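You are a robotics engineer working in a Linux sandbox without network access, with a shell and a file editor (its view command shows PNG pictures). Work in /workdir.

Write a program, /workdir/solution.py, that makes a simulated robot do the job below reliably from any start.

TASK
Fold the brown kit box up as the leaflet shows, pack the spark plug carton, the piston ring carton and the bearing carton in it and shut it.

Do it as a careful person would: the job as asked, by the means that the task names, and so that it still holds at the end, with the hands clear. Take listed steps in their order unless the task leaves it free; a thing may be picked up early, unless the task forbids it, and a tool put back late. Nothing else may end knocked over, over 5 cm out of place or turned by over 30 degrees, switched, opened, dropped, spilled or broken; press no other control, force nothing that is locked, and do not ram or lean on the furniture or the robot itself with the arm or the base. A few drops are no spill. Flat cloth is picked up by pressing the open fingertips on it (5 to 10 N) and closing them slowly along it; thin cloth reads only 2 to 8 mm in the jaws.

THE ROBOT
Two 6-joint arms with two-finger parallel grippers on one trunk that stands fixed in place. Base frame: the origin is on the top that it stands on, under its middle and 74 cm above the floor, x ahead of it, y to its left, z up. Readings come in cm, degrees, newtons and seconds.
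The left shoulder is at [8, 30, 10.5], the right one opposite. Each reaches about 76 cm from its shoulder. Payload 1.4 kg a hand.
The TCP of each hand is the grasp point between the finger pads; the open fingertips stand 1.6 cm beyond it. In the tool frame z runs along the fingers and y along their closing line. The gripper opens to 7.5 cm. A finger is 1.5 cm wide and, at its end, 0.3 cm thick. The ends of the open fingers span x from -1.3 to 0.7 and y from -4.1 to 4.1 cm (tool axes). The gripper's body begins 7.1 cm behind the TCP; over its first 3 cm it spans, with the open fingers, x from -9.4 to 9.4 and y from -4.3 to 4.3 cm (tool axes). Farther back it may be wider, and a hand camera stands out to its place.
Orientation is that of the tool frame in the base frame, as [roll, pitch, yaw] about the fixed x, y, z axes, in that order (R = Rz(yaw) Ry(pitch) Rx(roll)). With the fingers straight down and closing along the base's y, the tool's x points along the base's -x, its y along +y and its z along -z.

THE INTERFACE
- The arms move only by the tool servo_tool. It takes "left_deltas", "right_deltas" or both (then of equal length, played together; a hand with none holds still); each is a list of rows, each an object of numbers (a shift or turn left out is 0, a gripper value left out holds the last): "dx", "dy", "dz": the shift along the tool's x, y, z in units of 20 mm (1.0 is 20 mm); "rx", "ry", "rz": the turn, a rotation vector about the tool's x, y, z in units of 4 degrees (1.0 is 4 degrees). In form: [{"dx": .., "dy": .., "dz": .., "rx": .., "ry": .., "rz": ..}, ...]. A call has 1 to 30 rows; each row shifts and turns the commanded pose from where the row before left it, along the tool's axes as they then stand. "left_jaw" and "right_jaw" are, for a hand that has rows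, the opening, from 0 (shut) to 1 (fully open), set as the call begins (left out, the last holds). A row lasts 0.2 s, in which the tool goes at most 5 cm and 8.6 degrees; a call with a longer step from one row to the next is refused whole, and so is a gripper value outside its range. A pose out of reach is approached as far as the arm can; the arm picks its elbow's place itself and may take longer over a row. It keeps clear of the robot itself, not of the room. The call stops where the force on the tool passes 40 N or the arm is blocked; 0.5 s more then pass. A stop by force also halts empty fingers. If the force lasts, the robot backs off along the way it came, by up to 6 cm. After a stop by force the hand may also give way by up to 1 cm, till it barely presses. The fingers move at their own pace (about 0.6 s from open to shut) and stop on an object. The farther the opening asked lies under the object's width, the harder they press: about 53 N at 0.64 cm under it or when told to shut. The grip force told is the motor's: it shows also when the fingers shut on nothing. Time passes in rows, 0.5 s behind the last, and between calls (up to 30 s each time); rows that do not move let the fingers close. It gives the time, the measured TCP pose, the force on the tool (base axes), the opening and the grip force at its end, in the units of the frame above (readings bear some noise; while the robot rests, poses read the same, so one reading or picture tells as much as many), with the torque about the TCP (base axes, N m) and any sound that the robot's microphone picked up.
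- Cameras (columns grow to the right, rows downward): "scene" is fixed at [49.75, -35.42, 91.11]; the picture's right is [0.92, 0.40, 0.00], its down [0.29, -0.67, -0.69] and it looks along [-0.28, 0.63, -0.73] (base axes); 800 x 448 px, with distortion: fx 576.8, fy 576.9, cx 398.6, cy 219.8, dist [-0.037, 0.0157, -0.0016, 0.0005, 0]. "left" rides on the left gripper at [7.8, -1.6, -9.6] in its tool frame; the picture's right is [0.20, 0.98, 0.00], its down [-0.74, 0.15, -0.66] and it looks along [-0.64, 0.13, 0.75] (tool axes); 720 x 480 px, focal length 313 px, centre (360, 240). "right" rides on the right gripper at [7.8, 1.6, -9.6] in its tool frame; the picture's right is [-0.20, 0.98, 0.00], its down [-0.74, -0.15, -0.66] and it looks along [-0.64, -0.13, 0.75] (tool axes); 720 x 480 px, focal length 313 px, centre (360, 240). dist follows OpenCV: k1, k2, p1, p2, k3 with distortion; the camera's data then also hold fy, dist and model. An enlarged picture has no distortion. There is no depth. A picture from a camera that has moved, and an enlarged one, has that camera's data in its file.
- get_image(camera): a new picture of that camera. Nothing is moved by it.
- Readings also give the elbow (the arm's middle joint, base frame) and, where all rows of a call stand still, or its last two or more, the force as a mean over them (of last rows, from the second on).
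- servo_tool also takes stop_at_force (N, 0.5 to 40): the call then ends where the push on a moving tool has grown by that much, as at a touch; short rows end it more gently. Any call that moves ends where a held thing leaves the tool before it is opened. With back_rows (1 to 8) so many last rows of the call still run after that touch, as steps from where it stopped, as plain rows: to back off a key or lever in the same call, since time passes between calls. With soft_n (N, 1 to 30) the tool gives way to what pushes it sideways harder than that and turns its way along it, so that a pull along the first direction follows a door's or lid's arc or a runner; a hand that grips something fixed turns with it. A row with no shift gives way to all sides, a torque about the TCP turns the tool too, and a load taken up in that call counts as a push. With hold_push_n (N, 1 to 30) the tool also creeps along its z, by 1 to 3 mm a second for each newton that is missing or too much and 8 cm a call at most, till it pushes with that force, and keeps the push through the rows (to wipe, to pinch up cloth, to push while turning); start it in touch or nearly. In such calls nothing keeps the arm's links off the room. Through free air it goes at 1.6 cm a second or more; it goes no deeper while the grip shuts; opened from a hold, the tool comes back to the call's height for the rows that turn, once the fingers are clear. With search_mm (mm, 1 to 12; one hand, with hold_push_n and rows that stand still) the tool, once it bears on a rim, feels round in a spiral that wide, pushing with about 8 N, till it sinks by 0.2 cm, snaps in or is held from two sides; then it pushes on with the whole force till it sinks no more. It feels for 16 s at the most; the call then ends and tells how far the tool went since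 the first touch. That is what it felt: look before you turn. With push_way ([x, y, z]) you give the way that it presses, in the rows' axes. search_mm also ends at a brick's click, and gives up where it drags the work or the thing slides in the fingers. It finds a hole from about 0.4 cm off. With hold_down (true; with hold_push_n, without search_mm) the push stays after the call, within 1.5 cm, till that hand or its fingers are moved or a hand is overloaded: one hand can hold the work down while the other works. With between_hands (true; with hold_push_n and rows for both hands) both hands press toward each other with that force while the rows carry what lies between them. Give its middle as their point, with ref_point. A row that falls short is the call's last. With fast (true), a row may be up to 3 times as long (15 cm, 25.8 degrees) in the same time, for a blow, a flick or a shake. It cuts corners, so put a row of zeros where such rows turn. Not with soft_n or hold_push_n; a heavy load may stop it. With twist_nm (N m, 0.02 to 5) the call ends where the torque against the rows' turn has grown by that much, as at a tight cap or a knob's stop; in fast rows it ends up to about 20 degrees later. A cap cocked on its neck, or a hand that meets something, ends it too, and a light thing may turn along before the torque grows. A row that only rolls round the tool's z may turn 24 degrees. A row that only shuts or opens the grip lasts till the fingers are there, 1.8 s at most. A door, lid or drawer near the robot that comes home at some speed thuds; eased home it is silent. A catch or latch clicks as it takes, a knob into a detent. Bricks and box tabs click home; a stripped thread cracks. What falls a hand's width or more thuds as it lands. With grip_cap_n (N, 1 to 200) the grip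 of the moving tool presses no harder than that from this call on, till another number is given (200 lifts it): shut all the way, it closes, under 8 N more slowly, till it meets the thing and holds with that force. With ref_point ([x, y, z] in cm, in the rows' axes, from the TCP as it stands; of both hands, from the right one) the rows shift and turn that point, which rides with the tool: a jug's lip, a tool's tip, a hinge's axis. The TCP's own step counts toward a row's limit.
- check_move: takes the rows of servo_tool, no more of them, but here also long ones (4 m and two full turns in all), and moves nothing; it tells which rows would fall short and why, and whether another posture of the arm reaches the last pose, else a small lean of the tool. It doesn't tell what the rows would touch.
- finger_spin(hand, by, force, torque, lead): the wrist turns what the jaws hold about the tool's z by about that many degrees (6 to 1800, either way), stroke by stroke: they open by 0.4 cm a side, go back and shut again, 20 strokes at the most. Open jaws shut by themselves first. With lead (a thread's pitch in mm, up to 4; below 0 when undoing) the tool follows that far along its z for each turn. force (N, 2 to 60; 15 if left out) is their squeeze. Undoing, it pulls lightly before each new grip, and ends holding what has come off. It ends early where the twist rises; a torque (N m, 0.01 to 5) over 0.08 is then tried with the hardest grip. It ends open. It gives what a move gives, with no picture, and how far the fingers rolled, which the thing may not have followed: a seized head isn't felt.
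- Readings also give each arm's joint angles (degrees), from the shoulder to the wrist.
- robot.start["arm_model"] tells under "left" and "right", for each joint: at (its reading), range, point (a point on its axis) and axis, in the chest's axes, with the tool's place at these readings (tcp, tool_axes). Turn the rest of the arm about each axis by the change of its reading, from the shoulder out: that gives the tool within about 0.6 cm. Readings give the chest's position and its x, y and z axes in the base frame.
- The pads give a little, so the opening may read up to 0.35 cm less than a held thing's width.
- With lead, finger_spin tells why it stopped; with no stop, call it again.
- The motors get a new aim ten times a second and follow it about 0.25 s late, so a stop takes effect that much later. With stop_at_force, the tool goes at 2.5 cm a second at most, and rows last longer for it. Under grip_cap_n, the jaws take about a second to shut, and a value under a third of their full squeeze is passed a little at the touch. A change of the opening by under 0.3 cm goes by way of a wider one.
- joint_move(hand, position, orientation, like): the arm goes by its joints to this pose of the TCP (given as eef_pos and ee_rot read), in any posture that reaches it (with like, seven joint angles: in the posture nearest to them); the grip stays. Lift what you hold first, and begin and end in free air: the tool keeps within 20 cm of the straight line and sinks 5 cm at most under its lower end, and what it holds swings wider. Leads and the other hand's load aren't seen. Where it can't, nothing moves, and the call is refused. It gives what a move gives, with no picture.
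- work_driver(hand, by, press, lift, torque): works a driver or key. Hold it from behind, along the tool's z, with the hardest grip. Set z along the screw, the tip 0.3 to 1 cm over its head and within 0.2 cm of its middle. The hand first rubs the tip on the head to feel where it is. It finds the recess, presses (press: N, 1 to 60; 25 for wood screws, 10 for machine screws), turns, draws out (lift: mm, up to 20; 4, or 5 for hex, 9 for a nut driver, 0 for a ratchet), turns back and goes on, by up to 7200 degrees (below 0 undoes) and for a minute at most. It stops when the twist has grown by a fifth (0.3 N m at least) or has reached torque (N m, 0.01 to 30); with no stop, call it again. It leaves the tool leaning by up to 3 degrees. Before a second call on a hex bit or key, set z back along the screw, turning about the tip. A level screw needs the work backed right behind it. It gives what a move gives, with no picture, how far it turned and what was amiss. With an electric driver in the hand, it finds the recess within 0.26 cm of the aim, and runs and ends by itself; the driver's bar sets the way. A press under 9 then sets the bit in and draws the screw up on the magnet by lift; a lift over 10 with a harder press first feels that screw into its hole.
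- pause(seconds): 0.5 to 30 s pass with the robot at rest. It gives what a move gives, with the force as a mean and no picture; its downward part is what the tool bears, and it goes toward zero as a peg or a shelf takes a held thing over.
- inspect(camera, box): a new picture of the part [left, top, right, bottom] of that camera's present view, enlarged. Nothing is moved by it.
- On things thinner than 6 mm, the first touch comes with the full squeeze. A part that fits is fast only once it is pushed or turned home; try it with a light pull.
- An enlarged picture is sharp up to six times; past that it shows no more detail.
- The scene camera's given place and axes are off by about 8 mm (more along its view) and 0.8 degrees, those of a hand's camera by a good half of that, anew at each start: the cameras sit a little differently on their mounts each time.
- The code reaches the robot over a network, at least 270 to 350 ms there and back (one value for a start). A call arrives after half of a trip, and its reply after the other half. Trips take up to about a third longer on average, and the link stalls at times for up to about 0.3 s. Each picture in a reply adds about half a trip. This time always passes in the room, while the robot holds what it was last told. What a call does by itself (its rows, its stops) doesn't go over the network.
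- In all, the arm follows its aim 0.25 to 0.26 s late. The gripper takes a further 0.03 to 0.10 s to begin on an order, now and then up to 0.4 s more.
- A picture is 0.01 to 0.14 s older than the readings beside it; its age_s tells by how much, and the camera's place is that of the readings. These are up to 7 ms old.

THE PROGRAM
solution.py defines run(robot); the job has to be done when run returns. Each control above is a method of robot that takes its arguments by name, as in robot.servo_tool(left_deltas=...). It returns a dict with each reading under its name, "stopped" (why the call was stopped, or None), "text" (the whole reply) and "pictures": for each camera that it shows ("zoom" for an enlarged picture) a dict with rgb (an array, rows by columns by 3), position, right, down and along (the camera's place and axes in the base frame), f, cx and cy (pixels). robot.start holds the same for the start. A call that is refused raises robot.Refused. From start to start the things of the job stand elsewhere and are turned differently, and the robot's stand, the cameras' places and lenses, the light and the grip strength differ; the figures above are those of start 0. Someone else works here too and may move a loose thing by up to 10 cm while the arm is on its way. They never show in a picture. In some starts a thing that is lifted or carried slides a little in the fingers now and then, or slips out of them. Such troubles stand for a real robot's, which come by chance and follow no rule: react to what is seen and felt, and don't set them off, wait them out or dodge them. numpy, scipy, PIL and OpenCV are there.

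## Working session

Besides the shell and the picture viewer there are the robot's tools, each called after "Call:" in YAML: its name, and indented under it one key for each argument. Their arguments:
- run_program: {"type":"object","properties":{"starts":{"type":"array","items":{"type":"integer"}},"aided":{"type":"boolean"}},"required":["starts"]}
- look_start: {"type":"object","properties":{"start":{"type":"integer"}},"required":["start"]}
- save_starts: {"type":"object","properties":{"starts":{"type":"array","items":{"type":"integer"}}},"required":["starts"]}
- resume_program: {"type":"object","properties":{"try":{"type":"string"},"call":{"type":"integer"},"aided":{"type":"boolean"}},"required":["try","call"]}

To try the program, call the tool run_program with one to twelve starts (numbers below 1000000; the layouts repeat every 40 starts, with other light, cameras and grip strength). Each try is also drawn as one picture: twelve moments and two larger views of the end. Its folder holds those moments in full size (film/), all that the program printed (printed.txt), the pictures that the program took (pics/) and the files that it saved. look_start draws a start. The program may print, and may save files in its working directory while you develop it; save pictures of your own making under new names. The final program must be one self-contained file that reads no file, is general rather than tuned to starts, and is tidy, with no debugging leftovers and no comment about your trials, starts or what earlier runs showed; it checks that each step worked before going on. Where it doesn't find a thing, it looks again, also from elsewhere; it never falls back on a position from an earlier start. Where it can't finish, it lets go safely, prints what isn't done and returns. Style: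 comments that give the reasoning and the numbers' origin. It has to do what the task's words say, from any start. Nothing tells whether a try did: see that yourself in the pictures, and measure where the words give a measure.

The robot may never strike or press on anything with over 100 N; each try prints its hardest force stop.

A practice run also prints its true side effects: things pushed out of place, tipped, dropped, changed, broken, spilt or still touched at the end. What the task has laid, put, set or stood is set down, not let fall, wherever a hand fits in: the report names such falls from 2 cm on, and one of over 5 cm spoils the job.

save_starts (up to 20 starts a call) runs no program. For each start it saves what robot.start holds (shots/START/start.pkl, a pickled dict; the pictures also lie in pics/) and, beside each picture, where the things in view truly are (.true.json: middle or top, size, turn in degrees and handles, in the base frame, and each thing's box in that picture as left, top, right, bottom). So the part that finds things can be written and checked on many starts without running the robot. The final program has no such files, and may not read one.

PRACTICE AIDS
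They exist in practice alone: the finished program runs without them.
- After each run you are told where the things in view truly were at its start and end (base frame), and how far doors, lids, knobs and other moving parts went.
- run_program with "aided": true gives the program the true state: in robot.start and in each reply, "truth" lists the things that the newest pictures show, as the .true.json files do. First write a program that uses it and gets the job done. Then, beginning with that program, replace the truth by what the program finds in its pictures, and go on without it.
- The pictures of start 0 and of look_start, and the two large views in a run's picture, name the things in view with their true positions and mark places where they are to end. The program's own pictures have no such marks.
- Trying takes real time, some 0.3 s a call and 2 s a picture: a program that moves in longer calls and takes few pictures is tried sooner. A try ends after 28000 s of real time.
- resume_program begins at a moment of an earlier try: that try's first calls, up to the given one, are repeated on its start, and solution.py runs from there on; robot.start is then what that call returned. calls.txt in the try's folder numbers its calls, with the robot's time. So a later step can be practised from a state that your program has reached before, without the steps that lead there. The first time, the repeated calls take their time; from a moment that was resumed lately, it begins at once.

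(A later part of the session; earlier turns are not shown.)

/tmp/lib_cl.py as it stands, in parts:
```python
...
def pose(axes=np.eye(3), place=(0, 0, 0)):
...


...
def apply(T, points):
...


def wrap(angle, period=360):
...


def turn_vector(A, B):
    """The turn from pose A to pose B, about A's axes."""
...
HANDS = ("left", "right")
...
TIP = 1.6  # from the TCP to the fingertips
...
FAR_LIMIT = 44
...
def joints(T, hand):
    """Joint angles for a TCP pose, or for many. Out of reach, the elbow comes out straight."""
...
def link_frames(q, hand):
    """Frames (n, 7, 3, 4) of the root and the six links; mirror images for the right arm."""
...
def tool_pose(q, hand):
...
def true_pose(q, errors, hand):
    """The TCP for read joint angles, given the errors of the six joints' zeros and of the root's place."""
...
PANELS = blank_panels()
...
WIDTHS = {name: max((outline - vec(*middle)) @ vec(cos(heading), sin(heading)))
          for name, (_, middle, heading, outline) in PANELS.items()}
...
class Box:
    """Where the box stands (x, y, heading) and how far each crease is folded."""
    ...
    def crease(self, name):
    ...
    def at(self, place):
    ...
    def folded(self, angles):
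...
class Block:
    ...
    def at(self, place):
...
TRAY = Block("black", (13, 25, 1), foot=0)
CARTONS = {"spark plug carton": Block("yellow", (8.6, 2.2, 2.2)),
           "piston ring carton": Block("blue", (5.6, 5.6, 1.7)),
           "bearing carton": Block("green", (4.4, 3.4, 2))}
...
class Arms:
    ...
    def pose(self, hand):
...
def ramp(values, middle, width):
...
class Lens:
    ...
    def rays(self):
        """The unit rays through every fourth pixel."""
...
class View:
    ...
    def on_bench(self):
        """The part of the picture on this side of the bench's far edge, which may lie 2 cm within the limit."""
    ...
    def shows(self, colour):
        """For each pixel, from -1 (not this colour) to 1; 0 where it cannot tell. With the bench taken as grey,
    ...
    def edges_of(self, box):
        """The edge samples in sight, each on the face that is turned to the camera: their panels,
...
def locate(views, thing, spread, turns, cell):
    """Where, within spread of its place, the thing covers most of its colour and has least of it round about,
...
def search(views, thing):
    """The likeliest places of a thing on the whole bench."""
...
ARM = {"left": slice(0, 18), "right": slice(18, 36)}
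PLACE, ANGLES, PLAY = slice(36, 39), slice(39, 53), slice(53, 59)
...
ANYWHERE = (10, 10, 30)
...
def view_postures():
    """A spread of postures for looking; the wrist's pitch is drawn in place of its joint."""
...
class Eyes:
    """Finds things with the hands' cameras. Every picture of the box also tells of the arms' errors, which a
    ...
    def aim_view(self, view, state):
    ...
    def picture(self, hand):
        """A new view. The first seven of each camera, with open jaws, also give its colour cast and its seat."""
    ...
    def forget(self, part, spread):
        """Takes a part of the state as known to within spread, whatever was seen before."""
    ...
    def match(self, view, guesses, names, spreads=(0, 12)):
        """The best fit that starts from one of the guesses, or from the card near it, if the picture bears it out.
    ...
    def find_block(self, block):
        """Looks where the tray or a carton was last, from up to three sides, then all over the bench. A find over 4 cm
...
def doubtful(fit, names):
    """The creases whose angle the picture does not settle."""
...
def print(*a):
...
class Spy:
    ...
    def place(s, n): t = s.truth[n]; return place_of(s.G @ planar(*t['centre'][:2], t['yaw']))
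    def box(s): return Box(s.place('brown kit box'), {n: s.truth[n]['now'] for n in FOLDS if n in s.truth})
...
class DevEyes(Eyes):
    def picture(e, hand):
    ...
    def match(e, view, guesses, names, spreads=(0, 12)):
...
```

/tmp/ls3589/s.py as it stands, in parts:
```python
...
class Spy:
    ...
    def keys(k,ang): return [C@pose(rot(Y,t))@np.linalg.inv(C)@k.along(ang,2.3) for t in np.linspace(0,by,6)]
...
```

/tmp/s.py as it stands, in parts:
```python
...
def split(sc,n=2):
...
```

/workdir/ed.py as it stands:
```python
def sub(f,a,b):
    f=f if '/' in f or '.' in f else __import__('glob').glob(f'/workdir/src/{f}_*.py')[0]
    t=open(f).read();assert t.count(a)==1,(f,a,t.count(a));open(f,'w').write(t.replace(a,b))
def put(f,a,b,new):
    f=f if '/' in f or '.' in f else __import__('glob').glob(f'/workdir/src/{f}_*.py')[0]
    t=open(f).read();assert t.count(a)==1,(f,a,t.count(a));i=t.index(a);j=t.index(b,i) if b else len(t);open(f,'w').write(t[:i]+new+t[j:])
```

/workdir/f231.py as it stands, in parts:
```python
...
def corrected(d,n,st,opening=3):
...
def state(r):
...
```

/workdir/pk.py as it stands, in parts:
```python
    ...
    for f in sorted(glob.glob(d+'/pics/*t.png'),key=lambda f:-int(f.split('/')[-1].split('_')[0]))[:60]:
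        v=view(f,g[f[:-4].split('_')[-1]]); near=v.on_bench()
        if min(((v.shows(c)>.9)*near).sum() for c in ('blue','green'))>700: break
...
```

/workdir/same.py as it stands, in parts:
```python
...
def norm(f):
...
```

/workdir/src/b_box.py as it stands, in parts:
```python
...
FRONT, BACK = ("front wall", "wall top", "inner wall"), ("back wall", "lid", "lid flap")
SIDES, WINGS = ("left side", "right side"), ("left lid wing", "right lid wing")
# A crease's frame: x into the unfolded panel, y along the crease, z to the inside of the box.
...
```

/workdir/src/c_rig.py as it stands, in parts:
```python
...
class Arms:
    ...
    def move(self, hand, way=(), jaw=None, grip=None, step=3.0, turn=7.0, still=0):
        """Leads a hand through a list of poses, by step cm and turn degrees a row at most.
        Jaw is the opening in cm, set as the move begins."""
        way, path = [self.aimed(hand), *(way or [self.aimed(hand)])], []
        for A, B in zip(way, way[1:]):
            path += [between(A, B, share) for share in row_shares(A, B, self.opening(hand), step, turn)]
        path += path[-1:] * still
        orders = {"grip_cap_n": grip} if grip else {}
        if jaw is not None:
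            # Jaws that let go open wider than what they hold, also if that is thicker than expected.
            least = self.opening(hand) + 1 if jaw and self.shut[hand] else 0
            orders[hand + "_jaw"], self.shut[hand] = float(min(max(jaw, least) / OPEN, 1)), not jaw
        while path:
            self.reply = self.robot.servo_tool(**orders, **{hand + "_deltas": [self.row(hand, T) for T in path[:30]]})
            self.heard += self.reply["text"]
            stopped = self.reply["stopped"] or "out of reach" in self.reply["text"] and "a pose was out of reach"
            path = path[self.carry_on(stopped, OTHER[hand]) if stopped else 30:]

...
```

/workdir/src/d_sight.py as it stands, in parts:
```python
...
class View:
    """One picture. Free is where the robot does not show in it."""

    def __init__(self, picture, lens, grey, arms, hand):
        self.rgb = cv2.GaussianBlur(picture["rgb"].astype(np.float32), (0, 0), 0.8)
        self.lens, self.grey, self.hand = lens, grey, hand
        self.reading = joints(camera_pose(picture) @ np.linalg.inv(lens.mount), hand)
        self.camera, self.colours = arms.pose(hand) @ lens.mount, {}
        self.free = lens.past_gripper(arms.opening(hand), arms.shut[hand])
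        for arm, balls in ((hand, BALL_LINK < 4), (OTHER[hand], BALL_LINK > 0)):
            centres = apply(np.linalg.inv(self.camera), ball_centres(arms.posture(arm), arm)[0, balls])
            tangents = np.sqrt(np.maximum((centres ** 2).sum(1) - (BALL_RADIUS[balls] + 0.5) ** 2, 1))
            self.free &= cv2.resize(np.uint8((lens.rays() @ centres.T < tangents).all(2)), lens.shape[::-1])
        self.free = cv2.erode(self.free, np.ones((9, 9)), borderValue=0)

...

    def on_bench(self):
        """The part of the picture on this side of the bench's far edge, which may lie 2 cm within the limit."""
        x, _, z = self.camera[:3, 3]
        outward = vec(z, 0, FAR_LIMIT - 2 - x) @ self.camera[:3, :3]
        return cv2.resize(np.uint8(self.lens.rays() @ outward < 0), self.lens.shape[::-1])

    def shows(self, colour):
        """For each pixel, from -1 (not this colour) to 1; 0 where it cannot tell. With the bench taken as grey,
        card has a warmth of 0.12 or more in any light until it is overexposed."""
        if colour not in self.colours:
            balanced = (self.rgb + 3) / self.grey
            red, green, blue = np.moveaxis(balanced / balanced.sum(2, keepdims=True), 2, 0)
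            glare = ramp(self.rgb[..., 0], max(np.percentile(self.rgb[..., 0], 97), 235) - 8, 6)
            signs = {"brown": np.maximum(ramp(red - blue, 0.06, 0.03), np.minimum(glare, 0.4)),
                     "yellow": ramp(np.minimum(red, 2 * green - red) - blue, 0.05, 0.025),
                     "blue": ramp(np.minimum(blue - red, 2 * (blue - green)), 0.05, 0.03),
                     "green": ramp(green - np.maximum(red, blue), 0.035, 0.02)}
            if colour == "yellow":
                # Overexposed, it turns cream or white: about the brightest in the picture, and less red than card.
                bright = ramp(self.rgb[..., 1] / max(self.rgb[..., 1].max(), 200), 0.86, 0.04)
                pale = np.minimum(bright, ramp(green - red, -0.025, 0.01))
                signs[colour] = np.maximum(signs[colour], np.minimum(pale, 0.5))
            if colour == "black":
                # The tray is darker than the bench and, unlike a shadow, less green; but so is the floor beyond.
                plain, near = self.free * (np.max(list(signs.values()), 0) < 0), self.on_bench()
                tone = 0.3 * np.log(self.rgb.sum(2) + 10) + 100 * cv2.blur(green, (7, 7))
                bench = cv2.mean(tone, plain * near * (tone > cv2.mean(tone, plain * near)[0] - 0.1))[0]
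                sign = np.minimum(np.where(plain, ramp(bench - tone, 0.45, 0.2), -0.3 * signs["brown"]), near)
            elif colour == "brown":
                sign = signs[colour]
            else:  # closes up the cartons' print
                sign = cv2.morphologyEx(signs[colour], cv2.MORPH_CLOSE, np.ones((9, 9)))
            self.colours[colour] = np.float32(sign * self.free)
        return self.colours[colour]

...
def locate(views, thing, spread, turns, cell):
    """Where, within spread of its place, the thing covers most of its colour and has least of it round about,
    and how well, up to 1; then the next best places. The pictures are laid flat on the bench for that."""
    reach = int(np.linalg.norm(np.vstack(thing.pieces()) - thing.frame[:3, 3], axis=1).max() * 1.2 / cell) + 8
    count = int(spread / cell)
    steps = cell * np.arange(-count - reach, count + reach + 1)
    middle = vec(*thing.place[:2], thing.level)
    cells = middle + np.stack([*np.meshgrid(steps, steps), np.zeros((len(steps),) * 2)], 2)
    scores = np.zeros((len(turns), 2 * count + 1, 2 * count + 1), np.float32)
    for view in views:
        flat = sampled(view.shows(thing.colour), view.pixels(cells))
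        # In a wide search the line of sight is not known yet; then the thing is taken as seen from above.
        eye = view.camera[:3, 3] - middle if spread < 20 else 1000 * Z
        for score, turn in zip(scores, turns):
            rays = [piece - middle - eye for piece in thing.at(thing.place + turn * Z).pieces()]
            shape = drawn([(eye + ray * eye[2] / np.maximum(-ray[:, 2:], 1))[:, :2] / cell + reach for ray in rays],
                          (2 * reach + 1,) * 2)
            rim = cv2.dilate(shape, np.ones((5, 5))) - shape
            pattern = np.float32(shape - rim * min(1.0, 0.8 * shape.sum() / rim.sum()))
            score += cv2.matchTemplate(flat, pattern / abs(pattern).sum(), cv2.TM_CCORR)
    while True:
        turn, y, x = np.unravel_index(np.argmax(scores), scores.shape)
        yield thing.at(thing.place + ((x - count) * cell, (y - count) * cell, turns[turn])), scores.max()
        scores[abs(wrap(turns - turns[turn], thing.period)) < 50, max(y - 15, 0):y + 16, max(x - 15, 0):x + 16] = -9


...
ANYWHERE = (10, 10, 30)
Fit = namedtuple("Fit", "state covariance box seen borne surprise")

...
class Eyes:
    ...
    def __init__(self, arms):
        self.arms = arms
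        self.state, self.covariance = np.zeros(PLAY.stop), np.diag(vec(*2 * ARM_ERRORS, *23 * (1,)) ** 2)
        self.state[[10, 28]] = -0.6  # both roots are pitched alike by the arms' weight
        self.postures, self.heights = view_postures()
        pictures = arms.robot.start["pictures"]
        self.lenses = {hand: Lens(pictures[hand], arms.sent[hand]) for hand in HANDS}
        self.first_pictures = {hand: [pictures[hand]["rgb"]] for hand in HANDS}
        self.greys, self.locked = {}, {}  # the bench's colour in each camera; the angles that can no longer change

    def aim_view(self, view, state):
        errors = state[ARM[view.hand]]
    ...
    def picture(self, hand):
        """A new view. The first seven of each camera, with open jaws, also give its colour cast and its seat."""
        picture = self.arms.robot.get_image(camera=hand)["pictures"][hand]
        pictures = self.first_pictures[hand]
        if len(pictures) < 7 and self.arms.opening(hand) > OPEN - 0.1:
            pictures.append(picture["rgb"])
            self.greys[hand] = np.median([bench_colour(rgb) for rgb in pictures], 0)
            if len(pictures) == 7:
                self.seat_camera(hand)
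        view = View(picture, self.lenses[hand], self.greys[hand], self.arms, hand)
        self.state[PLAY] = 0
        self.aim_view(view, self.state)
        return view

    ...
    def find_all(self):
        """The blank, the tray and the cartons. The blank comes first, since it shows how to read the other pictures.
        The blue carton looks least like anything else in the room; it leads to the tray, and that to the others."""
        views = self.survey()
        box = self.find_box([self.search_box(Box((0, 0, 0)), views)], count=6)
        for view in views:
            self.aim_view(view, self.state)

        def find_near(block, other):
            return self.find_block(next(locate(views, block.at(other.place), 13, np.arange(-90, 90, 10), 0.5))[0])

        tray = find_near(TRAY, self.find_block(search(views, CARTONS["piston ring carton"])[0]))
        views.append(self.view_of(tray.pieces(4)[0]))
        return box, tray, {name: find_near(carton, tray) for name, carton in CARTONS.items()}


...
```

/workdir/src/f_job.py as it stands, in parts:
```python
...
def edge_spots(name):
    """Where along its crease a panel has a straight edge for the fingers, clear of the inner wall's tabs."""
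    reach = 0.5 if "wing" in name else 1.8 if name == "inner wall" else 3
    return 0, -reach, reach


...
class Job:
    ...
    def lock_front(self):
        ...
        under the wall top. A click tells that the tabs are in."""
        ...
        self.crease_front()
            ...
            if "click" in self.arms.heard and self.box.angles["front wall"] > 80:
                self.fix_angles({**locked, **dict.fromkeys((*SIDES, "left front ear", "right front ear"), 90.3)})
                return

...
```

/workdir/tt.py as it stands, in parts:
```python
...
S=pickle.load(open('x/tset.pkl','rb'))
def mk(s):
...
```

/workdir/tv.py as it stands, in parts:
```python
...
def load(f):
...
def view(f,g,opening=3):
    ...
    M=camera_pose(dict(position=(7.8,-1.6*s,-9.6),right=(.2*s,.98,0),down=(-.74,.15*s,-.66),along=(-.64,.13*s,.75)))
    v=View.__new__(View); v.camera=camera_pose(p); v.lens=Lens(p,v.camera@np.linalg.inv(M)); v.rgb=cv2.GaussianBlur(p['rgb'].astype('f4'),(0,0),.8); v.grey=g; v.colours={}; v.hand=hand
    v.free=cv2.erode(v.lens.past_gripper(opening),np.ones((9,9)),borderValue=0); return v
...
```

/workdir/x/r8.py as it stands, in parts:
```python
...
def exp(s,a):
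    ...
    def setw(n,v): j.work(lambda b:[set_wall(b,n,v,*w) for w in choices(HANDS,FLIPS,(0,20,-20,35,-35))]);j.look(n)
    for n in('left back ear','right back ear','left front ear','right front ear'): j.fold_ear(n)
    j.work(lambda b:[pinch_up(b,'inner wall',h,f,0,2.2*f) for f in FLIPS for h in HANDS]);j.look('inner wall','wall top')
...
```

View /workdir/v/a.png

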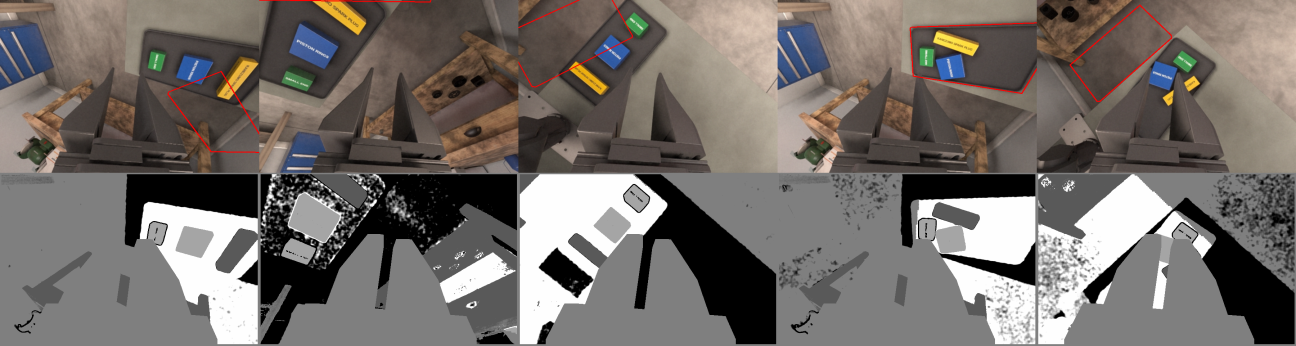

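```bash
cd /workdir && python3 - <<'E'
from ed import *
sub('d','''    """One picture. Free is where the robot does not show in it."""

    def __init__(self, picture, lens, grey, arms, hand):''','''    """One picture. Free is where the robot does not show in it; the bench is sure to reach through the span of y."""

    def __init__(self, picture, lens, grey, span, arms, hand):''')
sub('d','self.lens, self.grey, self.hand = lens, grey, hand','self.lens, self.grey, self.span, self.hand = lens, grey, span, hand')
put('d','    def on_bench(self):','    def shows(','''    def short_of(self, way, limit):
        """The part of the picture that shows the bench's plane up to a limit in that direction."""
        eye = self.camera[:3, 3]
        outward = (eye[2] * way + (limit - eye @ way) * Z) @ self.camera[:3, :3]
        return cv2.resize(np.uint8(self.lens.rays() @ outward < 0), self.lens.shape[::-1])

''')
put('d','''                # The tray is darker''','''            elif colour == "brown":''','''                # The tray is darker than the bench and, unlike a shadow, less green; but so is the floor. So dark
                # counts nothing beyond the far edge (up to 2 cm within the limit), and a quarter beyond the span.
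                plain, near = self.free * (np.max(list(signs.values()), 0) < 0), self.short_of(X, FAR_LIMIT - 2)
                sure = near * self.short_of(-Y, -self.span[0]) * self.short_of(Y, self.span[1])
                tone = 0.3 * np.log(self.rgb.sum(2) + 10) + 100 * cv2.blur(green, (7, 7))
                bench = cv2.mean(tone, plain * sure * (tone > cv2.mean(tone, plain * sure)[0] - 0.1))[0]
                sign = np.where(plain, ramp(bench - tone, 0.45, 0.2), -0.3 * signs["brown"])
                sign = np.minimum(sign, np.maximum(sure, near / 4))
''')
sub('d','''the angles that can no longer change
''','''the angles that can no longer change
        self.span = (-36, 36)  # the arms' feet stand this far out
''')
sub('d','self.greys[hand], self.arms, hand)','self.greys[hand], self.span, self.arms, hand)')
sub('d','''        for view in views:
            self.aim_view(view, self.state)

        def find_near''','''        for view in views:
            self.aim_view(view, self.state)
        blue = self.find_block(search(views, CARTONS["piston ring carton"])[0])
        # Round it lie the tray, 13 cm wide, and some bench.
        self.span = (min(self.span[0], blue.place[1] - 9), max(self.span[1], blue.place[1] + 9))
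        for view in views:
            view.span = self.span

        def find_near''')
sub('d','''find_near(TRAY, self.find_block(search(views, CARTONS["piston ring carton"])[0]))''','find_near(TRAY, blue)')
sub('tv.py','v.grey=g;','v.grey=g; v.span=(-36,36);')
sub('pk.py','v.on_bench()','v.short_of(X,42)')
E
grep -n "View(\|on_bench" src/*.py | cut -c1-150; python3 f231.py 2>/dev/null
cat > tt4.py <<'E'
import sys; sys.argv=sys.argv[:1]
from tt import *
def one(s):
    o=[]
    for span in ((-999,999),(min(-36,s['true'][1]-9),max(36,s['true'][1]+9)) if abs(abs(s['true'][1])-31)>2.5 else (-36,36)):
        v=mk(s); v.span=span
        f,_=next(locate([v],TRAY.at(s['true']+(2,-2,4)),14,np.arange(-90,91,10),.4)); f,sc=next(locate([v],f,1.5,np.arange(-12,13,1.5),.15)); d=f.place-s['true']
        o.append((sc,np.hypot(*d[:2]),abs(wrap(d[2],180))))
    return o
with mp.Pool(2) as p: R=np.array(p.map(one,S))
sp=np.array([s['spot'] for s in S])
for r in R.transpose(1,0,2):
    ok=r[:,0]>.42; bad=(r[:,1]>1.7)|(r[:,2]>6); m=(sp>0)|np.array([s.get('vis',0)>.9 for s in S])
    print('score',np.percentile(r[m,0],(2,10,25,50)).round(2),'accepted %d/%d'%(ok[m].sum(),m.sum()),'bad',bad[m].sum(),'acc.bad',[(S[i]['tag'],r[i,1].round(1).item()) for i in np.flatnonzero(ok&bad&m)],'err',np.percentile(r[ok&m,1],(50,90)).round(2),np.percentile(r[ok&m,2],(50,90)).round(1))
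print(sorted((round(R[i,1,0]-R[i,0,0],2).item(),S[i]['tag'],R[i,1,0].round(2).item()) for i in np.flatnonzero(m))[:6])
E
python3 tt4.py
python3 - <<'E'
import cv2,glob,numpy as np
fs=sorted(glob.glob('runs/069_start236/pics/*t.png'),key=lambda f:int(f.split('/')[-1].split('_')[0]))
print([f.split('/')[-1][:5] for f in fs[-26:]])
ims=[]
for f in fs[-12:]:
    im=cv2.imread(f);cv2.putText(im,f.split('/')[-1][:-4],(5,470),0,1.5,(0,255,255),3);ims.append(im)
cv2.imwrite('v/b.png',cv2.resize(np.vstack([np.hstack(ims[i:i+4]) for i in range(0,len(ims),4)]),None,fx=.42,fy=.42,interpolation=cv2.INTER_AREA))
E
```

```text
src/d_sight.py:268:        view = View(picture, self.lenses[hand], self.greys[hand], self.span, self.arms, hand)
(63,) 1 [29.  30.4 90. ] 0.5
(63,) 1 [29.  30.4 90. ] 0.5
(63, 65) 2 [29.  30.4 88.5] 0.2
(63, 65) 1 [14.6 27.3 40. ] 0.01
(63, 65, 68) 3 [29.  30.4 88.5] 0.44
(63, 65, 68) 1 [29.1 30.5 88.5] 0.48
(79,) 1 [30.7 28.6 98.5] 0.55
(79,) 1 [30.7 28.6 98.5] 0.55
(79, 83) 2 [30.7 28.4 97. ] 0.52
(79, 83) 1 [24.  43.9 90. ] 0.23
score [0.35 0.43 0.51 0.61] accepted 193/209 bad 2 acc.bad [('129:855', 2.1), ('129:857', 2.9)] err [0.3 0.7] [1. 1.]
score [0.33 0.38 0.46 0.55] accepted 168/209 bad 3 acc.bad [('70:53', 1.7), ('129:855', 2.1), ('129:857', 3.0)] err [0.29 0.7 ] [0.5 1. ]
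[(-0.22, '62:799', 0.67), (-0.21, '57:809', 0.72), (-0.2, '61:32', 0.36), (-0.18, '53:645', 0.53), (-0.18, '61:909', 0.51), (-0.16, '41:757', 0.5)]
['132_r', '141_r', '143_r', '154_r', '158_l', '169_l', '171_l', '182_l', '186_r', '197_r', '200_r', '208_r', '212_l', '222_l', '225_l', '238_l', '241_l', '255_l', '257_l', '271_l', '273_l', '286_l', '289_l', '302_l', '304_l', '318_l']
```

View /workdir/v/b.png

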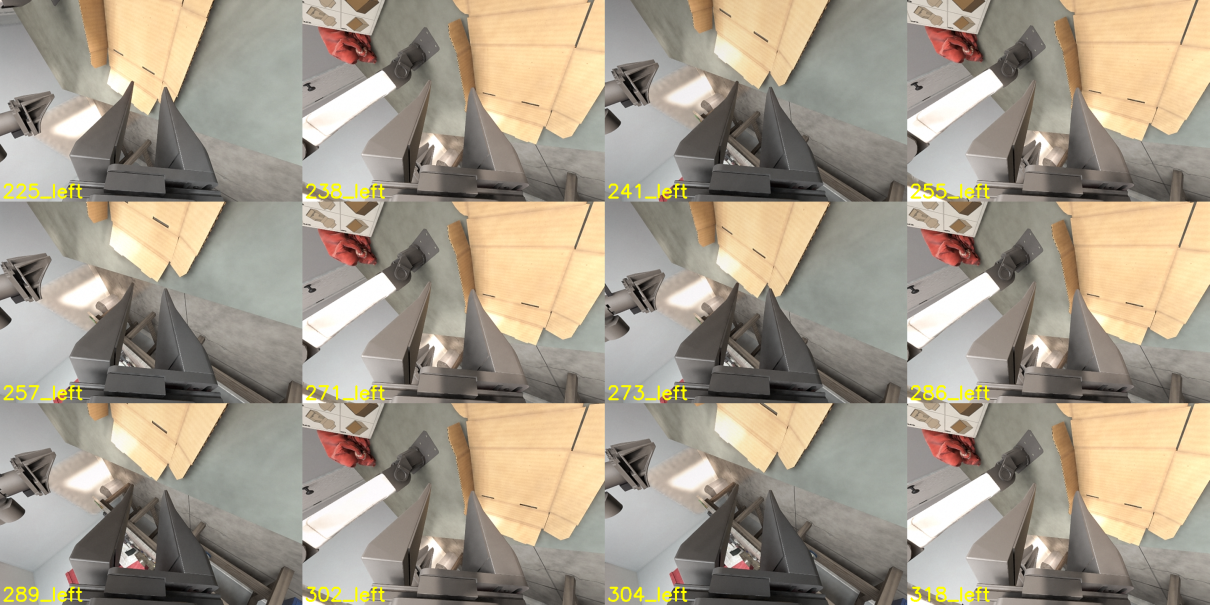

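```bash
cd /workdir && python3 - <<'E'
from ed import *
sub('d','self.span = (-36, 36)','self.span = (-38, 38)'); sub('d','blue.place[1] - 9), max(self.span[1], blue.place[1] + 9))','blue.place[1] - 11), max(self.span[1], blue.place[1] + 11))')
sub('tv.py','(-36,36)','(-38,38)')
sub('tt4.py',"(min(-36,s['true'][1]-9),max(36,s['true'][1]+9)) if abs(abs(s['true'][1])-31)>2.5 else (-36,36)","(min(-38,s['true'][1]-11),max(38,s['true'][1]+11)) if abs(abs(s['true'][1])-31)>2.5 or abs(wrap(s['true'][2]-90,180))>12 else (-38,38)")
E
python3 tt4.py; python3 f231.py 2>/dev/null | tr '\n' ';'
cat > f236.py <<'E'
from f231 import *
L=pickle.load(open('runs/070_start236/log.pkl','rb')); K=L['kept'][min(k for k in L['kept'] if k>150)]
E=Eyes.__new__(Eyes); E.locked={}; d='runs/069_start236'; rows=[]
cov=K['covariance'] if 'covariance' in K else K['cov']
base=Box((23.3,-5.9,62),{'left side':87,'left front ear':-16,'left back ear':-16,'inner wall':24})
for n,gs,o in ((200,(24,0),7.5),(208,(24,0),7.5),(222,(62,22),4),(238,(89,62),4),(238,(62,22),4),(255,(89,62),4)):
    E.state,E.covariance=K['state'].copy(),cov.copy(); E.forget(PLACE,ANYWHERE); v=corrected(d,n,E.state,o)
    fit=E.match(v,[base.folded({'right side':a}) for a in gs],['right side']); im=v.rgb[...,::-1].astype('u1').copy()
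    if fit:
        i=list(PANELS).index('right side'); print(n,gs,fit.box.place.round(1),round(fit.box.angles['right side']),doubtful(fit,['right side']),fit.seen[i],fit.borne[i].round(1),np.sqrt(np.diag(fit.covariance)[ANGLES])[i-1].round(1))
        E.aim_view(v,fit.state)
        for p in v.edges_of(fit.box)[2]: cv2.circle(im,tuple(p.astype(int).tolist()),3,(0,0,255),-1)
    else: print(n,None)
    cv2.putText(im,str(n),(5,470),0,1.5,(0,255,255),3); rows.append(im)
cv2.imwrite('v/a.png',cv2.resize(np.hstack(rows[1:4]),None,fx=.55,fy=.55,interpolation=cv2.INTER_AREA))
E
echo; python3 f236.py
```

```text
score [0.35 0.43 0.51 0.61] accepted 193/209 bad 2 acc.bad [('129:855', 2.1), ('129:857', 2.9)] err [0.3 0.7] [1. 1.]
score [0.35 0.42 0.49 0.6 ] accepted 188/209 bad 3 acc.bad [('70:53', 1.7), ('129:855', 2.1), ('129:857', 3.0)] err [0.3  0.71] [0.5 1. ]
[(-0.11, '53:645', 0.6), (-0.09, '53:672', 0.64), (-0.08, '53:647', 0.54), (-0.08, '61:803', 0.63), (-0.06, '53:624', 0.41), (-0.05, '43:694', 0.81)]
(63,) 1 [29.  30.6 88.5] 0.56;(63,) 1 [29.  30.6 88.5] 0.56;(63, 65) 2 [29.  30.4 88.5] 0.4;(63, 65) 1 [28.  30.4 90. ] 0.04;(63, 65, 68) 3 [29.  30.6 88.5] 0.64;(63, 65, 68) 1 [29.1 30.9 87. ] 0.56;(79,) 1 [30.7 28.6 98.5] 0.55;(79,) 1 [30.7 28.6 98.5] 0.55;(79, 83) 2 [30.6 28.4 97. ] 0.53;(79, 83) 1 [26.2 43.8 88.5] 0.26;
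200 None
208 (24, 0) [23.4 -2.2 60.3] 12 [] 25 25.0 1.4
222 (62, 22) [23.6 -5.6 62.1] 23 [] 25 25.0 1.2
238 (89, 62) [23.5 -5.8 61.9] 24 [] 16 16.0 2.1
238 (62, 22) [23.5 -5.8 61.9] 24 [] 16 16.0 2.1
255 (89, 62) [23.5 -5.9 61.8] 24 [] 16 16.0 2.0
```

View /workdir/v/a.png

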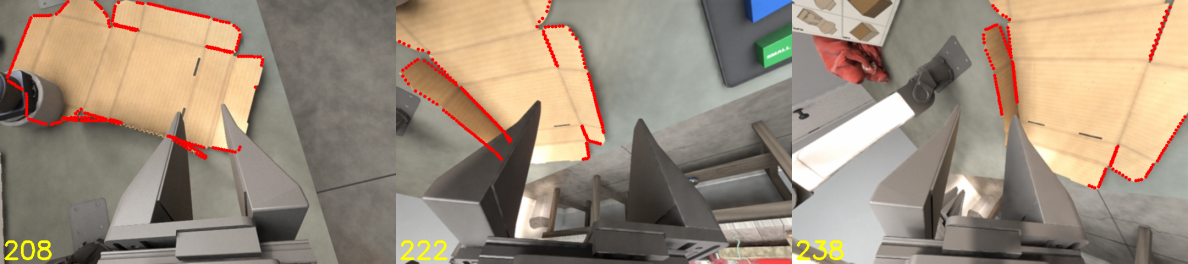

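```bash
cd /workdir && cat > f236b.py <<'E'
from f231 import *
st=state('070_start236'); d='runs/069_start236'
box=Box((23.3,-5.9,62)); F=np.linalg.inv(box.crease('right side'))
for n in (212,222,225,238,241,255,257,271,273,289,304,318):
    v=corrected(d,n,st); T=F@true_pose(v.reading,st[ARM[v.hand]],v.hand); print(n,apply(T,TIP*Z).round(2),T[:3,2].round(2),v.reading.round())
print(WIDTHS['right side'])
E
python3 f236b.py; sed -n '178,222p' runs/069_start236/calls.txt | awk '{printf "%s %s %s; ",$1,$2,substr($4,1,1)}'; echo; ./olq 70:236 | tr ';' '\n' | sed -n '1,45p' | cut -c1-110 | tr '\n' ';'
```

```text
212 [5.2  0.97 8.78] [-0.06 -0.17 -0.98] [42. 11. 96. 63. 88. 13.]
222 [ 6.9  10.33 15.01] [-0.07 -0.17 -0.98] [ 46.  -9. 102.  77.  88.  -5.]
225 [ 5.13  1.41 12.22] [-0.63 -0.1  -0.77] [24. 13. 95. 69. 50. -4.]
238 [-9.36  9.32 18.84] [-0.58  0.03 -0.81] [55.  5. 87. 72. 57.  9.]
241 [ 5.   -2.26 12.46] [-0.62 -0.31 -0.73] [ 23.   8. 102.  51.  50.   6.]
255 [-9.31  9.38 19.41] [-0.58  0.02 -0.81] [55.  4. 86. 72. 57.  9.]
257 [ 5.   -4.97 13.23] [-0.61 -0.3  -0.73] [24. 14. 93. 54. 50.  6.]
271 [-9.33  9.52 18.76] [-0.58  0.02 -0.81] [55.  4. 88. 71. 57.  9.]
273 [ 4.91  1.16 12.6 ] [-0.62 -0.31 -0.72] [ 23.   1. 109.  51.  49.   5.]
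289 [ 5.08 -2.12 12.75] [-0.59 -0.43 -0.68] [ 23.   0. 112.  39.  50.  11.]
304 [ 5.11 -5.19 12.99] [-0.59 -0.43 -0.68] [ 23.   7. 104.  40.  51.  12.]
318 [-9.03  9.42 19.  ] [-0.58  0.02 -0.82] [55.  4. 87. 72. 57.  9.]
5.3100000000000005
178 479.2 g; 179 481.4 s; 180 484.9 s; 181 487.1 s; 182 489.0 s; 183 491.7 s; 184 495.3 s; 185 497.4 s; 186 498.8 s; 187 501.4 s; 188 501.7 g; 189 510.6 s; 190 510.9 g; 191 512.9 s; 192 514.5 s; 193 515.6 s; 194 516.7 s; 195 518.7 s; 196 520.7 s; 197 527.6 s; 198 529.2 s; 199 531.9 s; 200 533.5 s; 201 534.9 s; 202 537.2 s; 203 537.6 g; 204 541.8 s; 205 542.1 g; 206 543.9 s; 207 545.5 s; 208 546.5 s; 209 547.6 s; 210 549.6 s; 211 551.6 s; 212 558.5 s; 213 560.1 s; 214 562.8 s; 215 564.2 s; 216 565.6 s; 217 568.2 s; 218 568.5 g; 219 572.8 s; 220 573.1 g; 221 575.0 s; 222 576.7 s; 
[70:236] == 0 find the things and make call 0 clock 0; 16 search [21.9,-19.6,94.8]; 28 [22.1,-19.9,94.7]; 30 blue [26.9,9.3,-264.5]; 32 black [26.8,8.5,-353]; 36 yellow [26,17,-353]; 38 blue [26.6,8.8,-533]; 40 green [27.6,0.6,-354.5]; 40 MT [29.5,31,-270]; 50 black [28.6,31.1,-271.5] d[-0.7,-0,-0.5]; 52 [21.8,-19.7,94.7]; 52 MB [22,0,116]; 61 [21.9,-1.3,113.3] d[0.1,-0.6,0.3]; 77 [21.9,-0.8,113.4]; errors [-0.1,0.7,0,-0.7,-0,-0.6,0,-0.1,-0.1,0.1,-1.1,0,0.4,-0.1,0.5,0.1,-0,-0.1] [0,0.6,0.2,-0.9,0.5,-0.6,-0,; == 1 raise the sides call 77 clock 202; 77 > pu ls R -1 10 0 3.9; 89 [21.6,-0.6,113.6] ls=19(18); 89 > pu ls R -1 10 0 3.8; 101 [21.6,-0.6,113.4] ls=31(30); 101 > co ls R -1 0 0 4.3; 116 [21.5,-0.2,114.5] ls=63(63); 116 MB [22,0,132]; 126 [22.4,0.5,131.6]; 126 > co ls R -1 20 0 4.1; 138 [22.1,0.9,132.1] ls=90(89) lfe=-21(-20) lbe=-18(-20); 138 > pu iw L 1 0 0 3.7; 151 [22.2,0.9,132.1] iw=18(17); 151 > pu iw L 1 0 -1.8 3.0; 163 [21.8,0.3,130.6] iw=24(25) ls=85(73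) lfe=-21(-15); 163 > pu rs R 1 0 -3 2.1; 176 [21.9,-0.6,129.1] ls=84(74) rs=20(20); 176 MB [22,0,100]; 186 [21.5,-0.2,100.3]; 186 > co rs L 1 0 0 2.7; 201 [21.2,-0.2,100.1] d[-0.2,1.3,-0.3] rs=73(61) WRONG; 201 MB [24,-4,116]; 211 [24.5,-4.3,115.9]; 211 MB [24,-10,116]; 221 [23.9,-10.7,116.4]; 221 > co rs R 1 -20 -3 1.2; 234 [23.9,-11.4,116.5] rs=89(90) rfe=-24(-24) rbe=-24(-24); == 2 fold the ears in call 234 clock 643; 234 > set_wall ls R -1 0 0 4.5; 244 [24,-11.4,116.6] ls=81(80);
```

```bash
cd /workdir && cat > f236b.py <<'E'
from f231 import *
st=state('070_start236'); d='runs/069_start236'; Q,_=view_postures()
for f in sorted(glob.glob(d+'/pics/*left.png'))[5:]:
    n=int(f.split('/')[-1][:3]); v=corrected(d,n,st); T=true_pose(v.reading,st[ARM[v.hand]],v.hand); q=joints(T,'left')
    P=link_frames(Q,'left')[:,6]; dp=T[:3,3]-P[:,:,3]; dr=np.degrees(np.linalg.norm(P[:,:,:3]-T[:3,:3],axis=(1,2))/2**.5); i=np.argmin(np.linalg.norm(dp,axis=1)+dr)
    print(n,dp[i].round(1),dr[i].round(1),'tip z %.1f'%apply(T,TIP*Z)[2],end=' | ')
E
python3 f236b.py; echo; sed -n '166,190p' runs/069_start236/calls.txt | awk '{printf "%s %s %s; ",$1,$2,substr($4,1,1)}'; echo; python3 cl.py 70:236:187:200 | cut -c1-150
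```

```text
23 [-0.  -0.1 -0.2] 1.5 tip z 17.9 | 28 [-0.3  0.2 -0. ] 1.1 tip z 10.5 | 33 [-0.2 -0.1 -0.1] 0.7 tip z 15.7 | 38 [ 0.2 -0.3  0.2] 0.5 tip z 14.5 | 40 [ 0.1 -0.2  0.3] 0.2 tip z 14.0 | 43 [ 0.2 -0.4  0.4] 1.2 tip z 15.1 | 45 [-0.1 -0.1 -0.1] 0.8 tip z 10.8 | 50 [ 0.2 -0.3  0.1] 0.4 tip z 13.8 | 64 [ 0.  -0.3  0.4] 0.8 tip z 18.7 | 66 [-0.1 -0.4  0.2] 0.2 tip z 18.2 | 80 [-0.2 -0.2  0.3] 0.5 tip z 16.7 | 85 [ 0.1 -0.2  0. ] 0.6 tip z 17.3 | 89 [-0.  -0.4  0.3] 0.3 tip z 11.7 | 94 [-0.2 -0.2 -0.1] 0.2 tip z 15.2 | 158 [2.4 2.  7.7] 7.8 tip z 8.9 | 169 [-0.2 -0.2 -0.2] 0.9 tip z 12.9 | 171 [3.6 0.7 7.8] 7.5 tip z 9.0 | 182 [-0.  -0.2  0.1] 0.5 tip z 13.2 | 212 [-5.2  8.   4.9] 2.8 tip z 8.9 | 222 [ 0.3 -0.4  2.2] 7.9 tip z 15.2 | 225 [ 1.6 -2.7  3.6] 5.8 tip z 12.4 | 238 [ 0.2 -0.3  3.2] 7.4 tip z 19.0 | 241 [ 3.   0.9 -7.5] 4.2 tip z 12.6 | 255 [-2.3 -1.7  0.6] 8.3 tip z 19.6 | 257 [ 5.4 -0.3 -6.7] 4.1 tip z 13.4 | 271 [ 0.  -0.2  3.1] 7.9 tip z 18.9 | 273 [-0.1  2.5 -7.3] 4.2 tip z 12.8 | 286 [ 0.3 -0.4  3.1] 7.3 tip z 18.8 | 289 [ 4.3  1.6 -3.2] 7.8 tip z 12.9 | 302 [ 0.2 -0.1  3.4] 7.1 tip z 19.2 | 304 [ 5.4 -0.3 -7. ] 6.0 tip z 13.1 | 318 [0.3 0.  3.4] 7.5 tip z 19.1 | 
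166 453.3 s; 167 453.7 g; 168 455.3 s; 169 456.8 s; 170 459.0 s; 171 463.8 s; 172 465.1 s; 173 466.5 s; 174 470.2 s; 175 470.5 g; 176 476.3 s; 177 478.9 s; 178 479.2 g; 179 481.4 s; 180 484.9 s; 181 487.1 s; 182 489.0 s; 183 491.7 s; 184 495.3 s; 185 497.4 s; 186 498.8 s; 187 501.4 s; 188 501.7 g; 189 510.6 s; 190 510.9 g; 
70:236:187:200
  187 r [[-37.74,-5.26,14.82],[-34.92,-6.29,14.82]] z [-0.06,-0.16,-0.98] o 3.0 F [-1,-0,1] T [0,-0.04,0.02] g 0 q [-10,3,92,76,90,0]
  188 l [[13.05,0.21,10.32],[15.45,0.2,8.58]] z [-0.59,-0,-0.81] o 2.96 F [1,-1,1] T [-0.02,-0.05,0] g 0 q [18,-30,139,53,58,34]
  190 l [[13.06,0.09,5.94],[15.46,0.1,4.21]] z [-0.58,0.01,-0.81] o 2.96 F [-0,1,1] T [0,0,-0.01] g 0 q [17,-27,148,42,58,33]
  191 l [[12.97,0.13,2.4],[15.37,0.14,0.67]] z [-0.59,0.01,-0.81] o 2.96 F [0,-0,1] T [0.01,-0.03,0.03] g 0 q [18,-23,154,31,58,34]
  192 l [[12.92,0.03,2.31],[15.31,0.03,0.57]] z [-0.59,0,-0.81] o 2.96 F [-0,-1,2] T [0.01,-0,0] g 0 q [18,-22,154,30,58,34]
  193 l [[10.14,0.04,2.22],[12.57,0.04,0.49]] z [-0.58,0,-0.81] o 2.98 F [2,1,0] T [0.05,0.01,-0.06] g 0 q [26,-19,153,24,61,43]
  194 l [10.1,-0.22,2.63] z [-0.67,0.02,-0.74] o 0.23 F [0,0,6] T [-0.04,0.39,0.01] g 50 q [24,-19,154,20,55,42]
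  195 l [6.77,-0.08,3.65] z [0.3,-0.01,-0.95] o 0.23 F [-3,-0,12] T [-0.03,0.17,-0.14] g 33 q [55,22,97,77,97,66]
  197 l [8.9,0.02,3.8] z [-0.23,-0,-0.97] o 0.23 F [-1,1,5] T [-0.2,0.01,0.07] g 33 q [43,-7,129,47,81,55]
  198 l [[8.39,0.06,4.05],[12.1,0.07,2.48]] z [-0.39,-0.01,-0.92] o 4.03 F [-0,-0,0] T [0,-0.04,0] g 0 q [36,-15,140,38,74,50]
  199 l [[11.34,0.19,8.12],[14.86,0.18,6.16]] z [-0.48,-0,-0.87] o 4.03 F [-0,0,-2] T [-0.05,-0,0.08] g 0 q [26,-25,139,48,66,41]
  200 l [[15.26,-5.8,11.88],[17.3,-2.37,11.37]] z [-0.56,0.21,-0.8] o 4.03 F [-0,2,-1] T [-0.05,-0.03,-0.05] g 0 q [-1,-11,128,73,54,63]
```

```bash
cd /workdir && cat > dr.py <<'E'
import pickle,glob,re,collections
from tv import *
C=collections.Counter(); ex={}; gaps=[]
for f in sorted(glob.glob('runs/0[4-7]*/log.pkl')):
    try: L=pickle.load(open(f,'rb'))
    except Exception: continue
    for i,e in enumerate(L['log']):
        if e['name']!='servo_tool': continue
        if not C: print(e.keys(),e['read'].keys())
        t=e.get('text') or e['read'].get('text') or ''; s=e.get('stopped') or e['read'].get('stopped')
        for line in re.split(r'\n',t):
            if re.match(r'\s*(left|right|chest|clock)[_ :]',line): continue
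            k=(bool(s),re.sub(r'-?[\d.]+|left|right','#',line)[:230]); C[k]+=1; ex.setdefault(k,f[5:-8]+':%d'%(i+L['call']))
for k,n in C.most_common(60):
    if not k[0]: print(n,ex[k],k[1])
E
python3 dr.py | cut -c1-420 | head -30
```

```text
Traceback (most recent call last):
  File "/workdir/dr.py", line 7, in <module>
    for i,e in enumerate(L['log']):
                         ~^^^^^^^
TypeError: list indices must be integers or slices, not str
```

```bash
cd /workdir && sed -i "s/    except Exception: continue/    except Exception: continue\n    if not isinstance(L,dict) or 'call' not in L: continue/" dr.py && sed -i 's/if not C: print(e.keys(),e\[.read.\].keys())/if not ex: ex[0]=print(list(e))/' dr.py && python3 dr.py | cut -c1-330 | head -24
```

```text
['name', 'read', 'truth', 'pics']
43218 050_start0:1 
```

```bash
cd /workdir && grep -n '"!\|'"'"'!\|text' src/dev.py | cut -c1-260; cat runs/0[3-7]*/out.txt 2>/dev/null | grep -a '!' | sed -E 's/-?[0-9.]+/#/g; s/left|right/H/g' | cut -c1-330 | sort | uniq -c | sort -rn | grep -av "heard" | head -14
```

```text
21:        s.log.append(dict(name=name, read={k: v for k, v in s.last.items() if k not in ('pictures', 'truth', 'text')}, truth=s.now, pics={c: {k: v for k, v in (p or {}).items() if k != 'rgb'} for c, p in r['pictures'].items()}))
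22:        extra = [l for l in r['text'].split('\n') if l and not l.startswith(('clock', 'left_', 'right_', 'chest', 'left joints', 'right joints', 'stops so'))]
    228   ! # ["H hand out of reach, approached as far as the arm can: row # (row #: the arm would meet the robot's body; short by # cm and # degrees)"]
    128   ! # ['stopped in row # (H hand): the force on the tool passed its limit at # N (the readings are from after the stop); the commanded pose is now the measured one']
     45   ! # ['H hand out of reach, approached as far as the arm can: row # (row #: the arm would meet the other arm; short by # cm and # degrees)']
     31   ! # ['stopped in row # (H hand): the held thing H the tool; the commanded pose is now the measured one']
     12   ! # ['the H forearm leant on something, up to # N']
     11   ! # ['stopped in row # (H hand): the force on the tool passed its limit at # N (the readings are from after the stop); the commanded pose is now the measured on']
      7   ! # ['H hand out of reach, approached as far as the arm can: row # (row #: joint # at its end (# is at the shoulder); short by # cm and # degrees)']
      4   ! # ['stopped in row # (H hand): the arm was blocked (hand on something outside); the commanded pose is now the measured one']
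      4   ! # ["H hand out of reach, approached as far as the arm can: row # (row #: the arm would meet the robot's body; short by # cm and # degrees)", "stopped in row # (H hand): the force on the tool passed its limit at # N (the readings are from after the stop) (hand on the robot's body); the commanded p"]
      3   ! # ['H hand out of reach, approached as far as the arm can: row # (row #: the arm would meet the other arm; short by # cm and # degrees)', 'the H forearm leant on something, up to # N']
      2   ! # ['the H forearm leant on something, up to # N', 'stopped in row # (H hand): the arm was blocked (forearm on the other arm); the commanded pose is now the measured one']
      2   ! # ['stopped in row # (H hand): the arm was blocked; the commanded pose is now the measured one']
      1   ! # ['the H forearm leant on something, up to # N', 'stopped in row # (H hand): the arm was blocked (forearm on something outside); the commanded pose is now the measured one']
      1   ! # ['H hand out of reach, approached as far as the arm can: row # (row #: the arm would meet the other arm; short by # cm and # degrees)', 'the H forearm leant on something, up to # N', 'stopped in row # (H hand): the arm was blocked (forearm on the other arm); the commanded pose is now the measured one']
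```

```bash
cd /workdir && cat runs/*/out.txt 2>/dev/null | grep -a '!' | sed -E 's/-?[0-9.]+/#/g; s/left|right/H/g' | grep -av "stopped in\|out of reach" | cut -c1-260 | sort | uniq -c | sort -rn | head -12; sed -n '14,60p' src/dev.py | grep -n "kept" | cut -c1-420
cat > dr.py <<'E'
import pickle,glob
from tv import *
G=[]
for f in sorted(glob.glob('runs/0[67]*/log.pkl')+glob.glob('runs/05[89]*/log.pkl')):
    L=pickle.load(open(f,'rb'))
    for k,K in L['kept'].items():
        if 'sent' not in K or k-L['call']>=len(L['log']): continue
        R=L['log'][k-L['call']]['read']
        for h in HANDS:
            T=pose(Rotation.from_euler('xyz',R[h+'_ee_rot'],degrees=True).as_matrix(),R[h+'_eef_pos']); S=np.array(K['sent'][h])
            if T[2,3]>9: G.append((np.linalg.norm((T-S)[:3,3]),np.linalg.norm(turn_vector(T,S)),abs(joints(T,h)-joints(S,h)).max(),f[5:-8]+':%d%s'%(k,h[0])))
print(list(K)); A=np.array([g[:3] for g in G]); print(len(A),np.percentile(A,(50,90,99,99.9,100),axis=0).round(2).T.tolist()); print([(np.round(g[:3],1).tolist(),g[3]) for g in sorted(G,reverse=True)[:8]])
E
python3 dr.py
```

```text
     57   ! # ['heard: click, click']
     12   ! # ['the H forearm leant on something, up to # N']
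     12   ! # ['heard: thud']
      7   ! # ['stops so far: #, the hardest at # N']
['state', 'cov', 'greys', 'lenses', 'box', 'tray', 'home', 'front', 'cartons', 'G', 'step']Traceback (most recent call last):
  File "/workdir/dr.py", line 12, in <module>
    print(list(K)); A=np.array([g[:3] for g in G]); print(len(A),np.percentile(A,(50,90,99,99.9,100),axis=0).round(2).T.tolist()); print([(np.round(g[:3],1).tolist(),g[3]) for g in sorted(G,reverse=True)[:8]])
                                                                 ~~~~~~~~~~~~~^^^^^^^^^^^^^^^^^^^^^^^^^^^^^^
    return _quantile_unchecked(
        a, q, axis, out, overwrite_input, method, keepdims, weights)
    return _ureduce(a,
                    func=_quantile_ureduce_func,
    ...<5 lines>...
                    overwrite_input=overwrite_input,
                    method=method)
    r = func(a, **kwargs)
    result = _quantile(arr,
                       quantiles=q,
    ...<2 lines>...
                       out=out,
                       weights=wgt)
    slices_having_nans = np.isnan(arr[-1, ...])
                                  ~~~^^^^^^^^^
IndexError: index -1 is out of bounds for axis 0 with size 0
```

```bash
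cd /workdir && cat > dr.py <<'E'
import pickle,glob
from f231 import *
Q,_=view_postures(); G=[]
for f in sorted(glob.glob('runs/065*/log.pkl')+glob.glob('runs/070*/log.pkl')):
    L=pickle.load(open(f,'rb')); ks=sorted(L['kept'])
    for i,e in enumerate(L['log'][:-1]):
        n=L['log'][i+1]; k=[k for k in ks if k<=i+L['call']]
        if e['name']!='servo_tool' or n['name']!='get_image' or not k or i<90: continue
        h=[c for c in n['pics'] if c in HANDS][0]; R=e['read']; T=pose(Rotation.from_euler('xyz',R[h+'_ee_rot'],degrees=True).as_matrix(),R[h+'_eef_pos'])
        T=true_pose(joints(T,h),L['kept'][k[-1]]['state'][ARM[h]],h); q=joints(T,h); j=abs(Q-q).max(1).argmin(); S=tool_pose(Q[j],h)
        G.append((abs(Q[j]-q).max(),np.linalg.norm((T-S)[:3,3]),np.linalg.norm(turn_vector(T,S))))
A=np.array(G); print(np.histogram(A[:,0],[0,.5,1,1.5,2,2.5,3,4,5,7,99])[0]); m=A[:,0]<3; print(np.percentile(A[m],(50,90,99,100),axis=0).round(2).T.tolist())
st=state('070_start236')
for n in (222,238,318):
    v=corrected('runs/069_start236',n,st); T=true_pose(v.reading,st[ARM['left']],'left'); P=link_frames(Q,'left')[:,6]
    i=np.argmin(np.linalg.norm(T[:3,3]-P[:,:,3],axis=1)+np.degrees(np.linalg.norm(P[:,:,:3]-T[:3,:3],axis=(1,2))/2**.5)); print((joints(T,'left')-Q[i]).round(1))
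E
python3 dr.py
```

```text
[406 374  50   5   1   3   1   4  45 581]
[[0.51, 0.93, 1.48, 2.96], [0.21, 0.39, 0.58, 1.7], [0.37, 0.7, 1.29, 4.24]]
[-0.6 -5.3 -1.  -1.5 -0.9  0.4]
[-0.  -4.6 -1.9 -1.1  0.   0.4]
[-0.4 -5.2 -1.8 -0.7  0.2  0.1]
```

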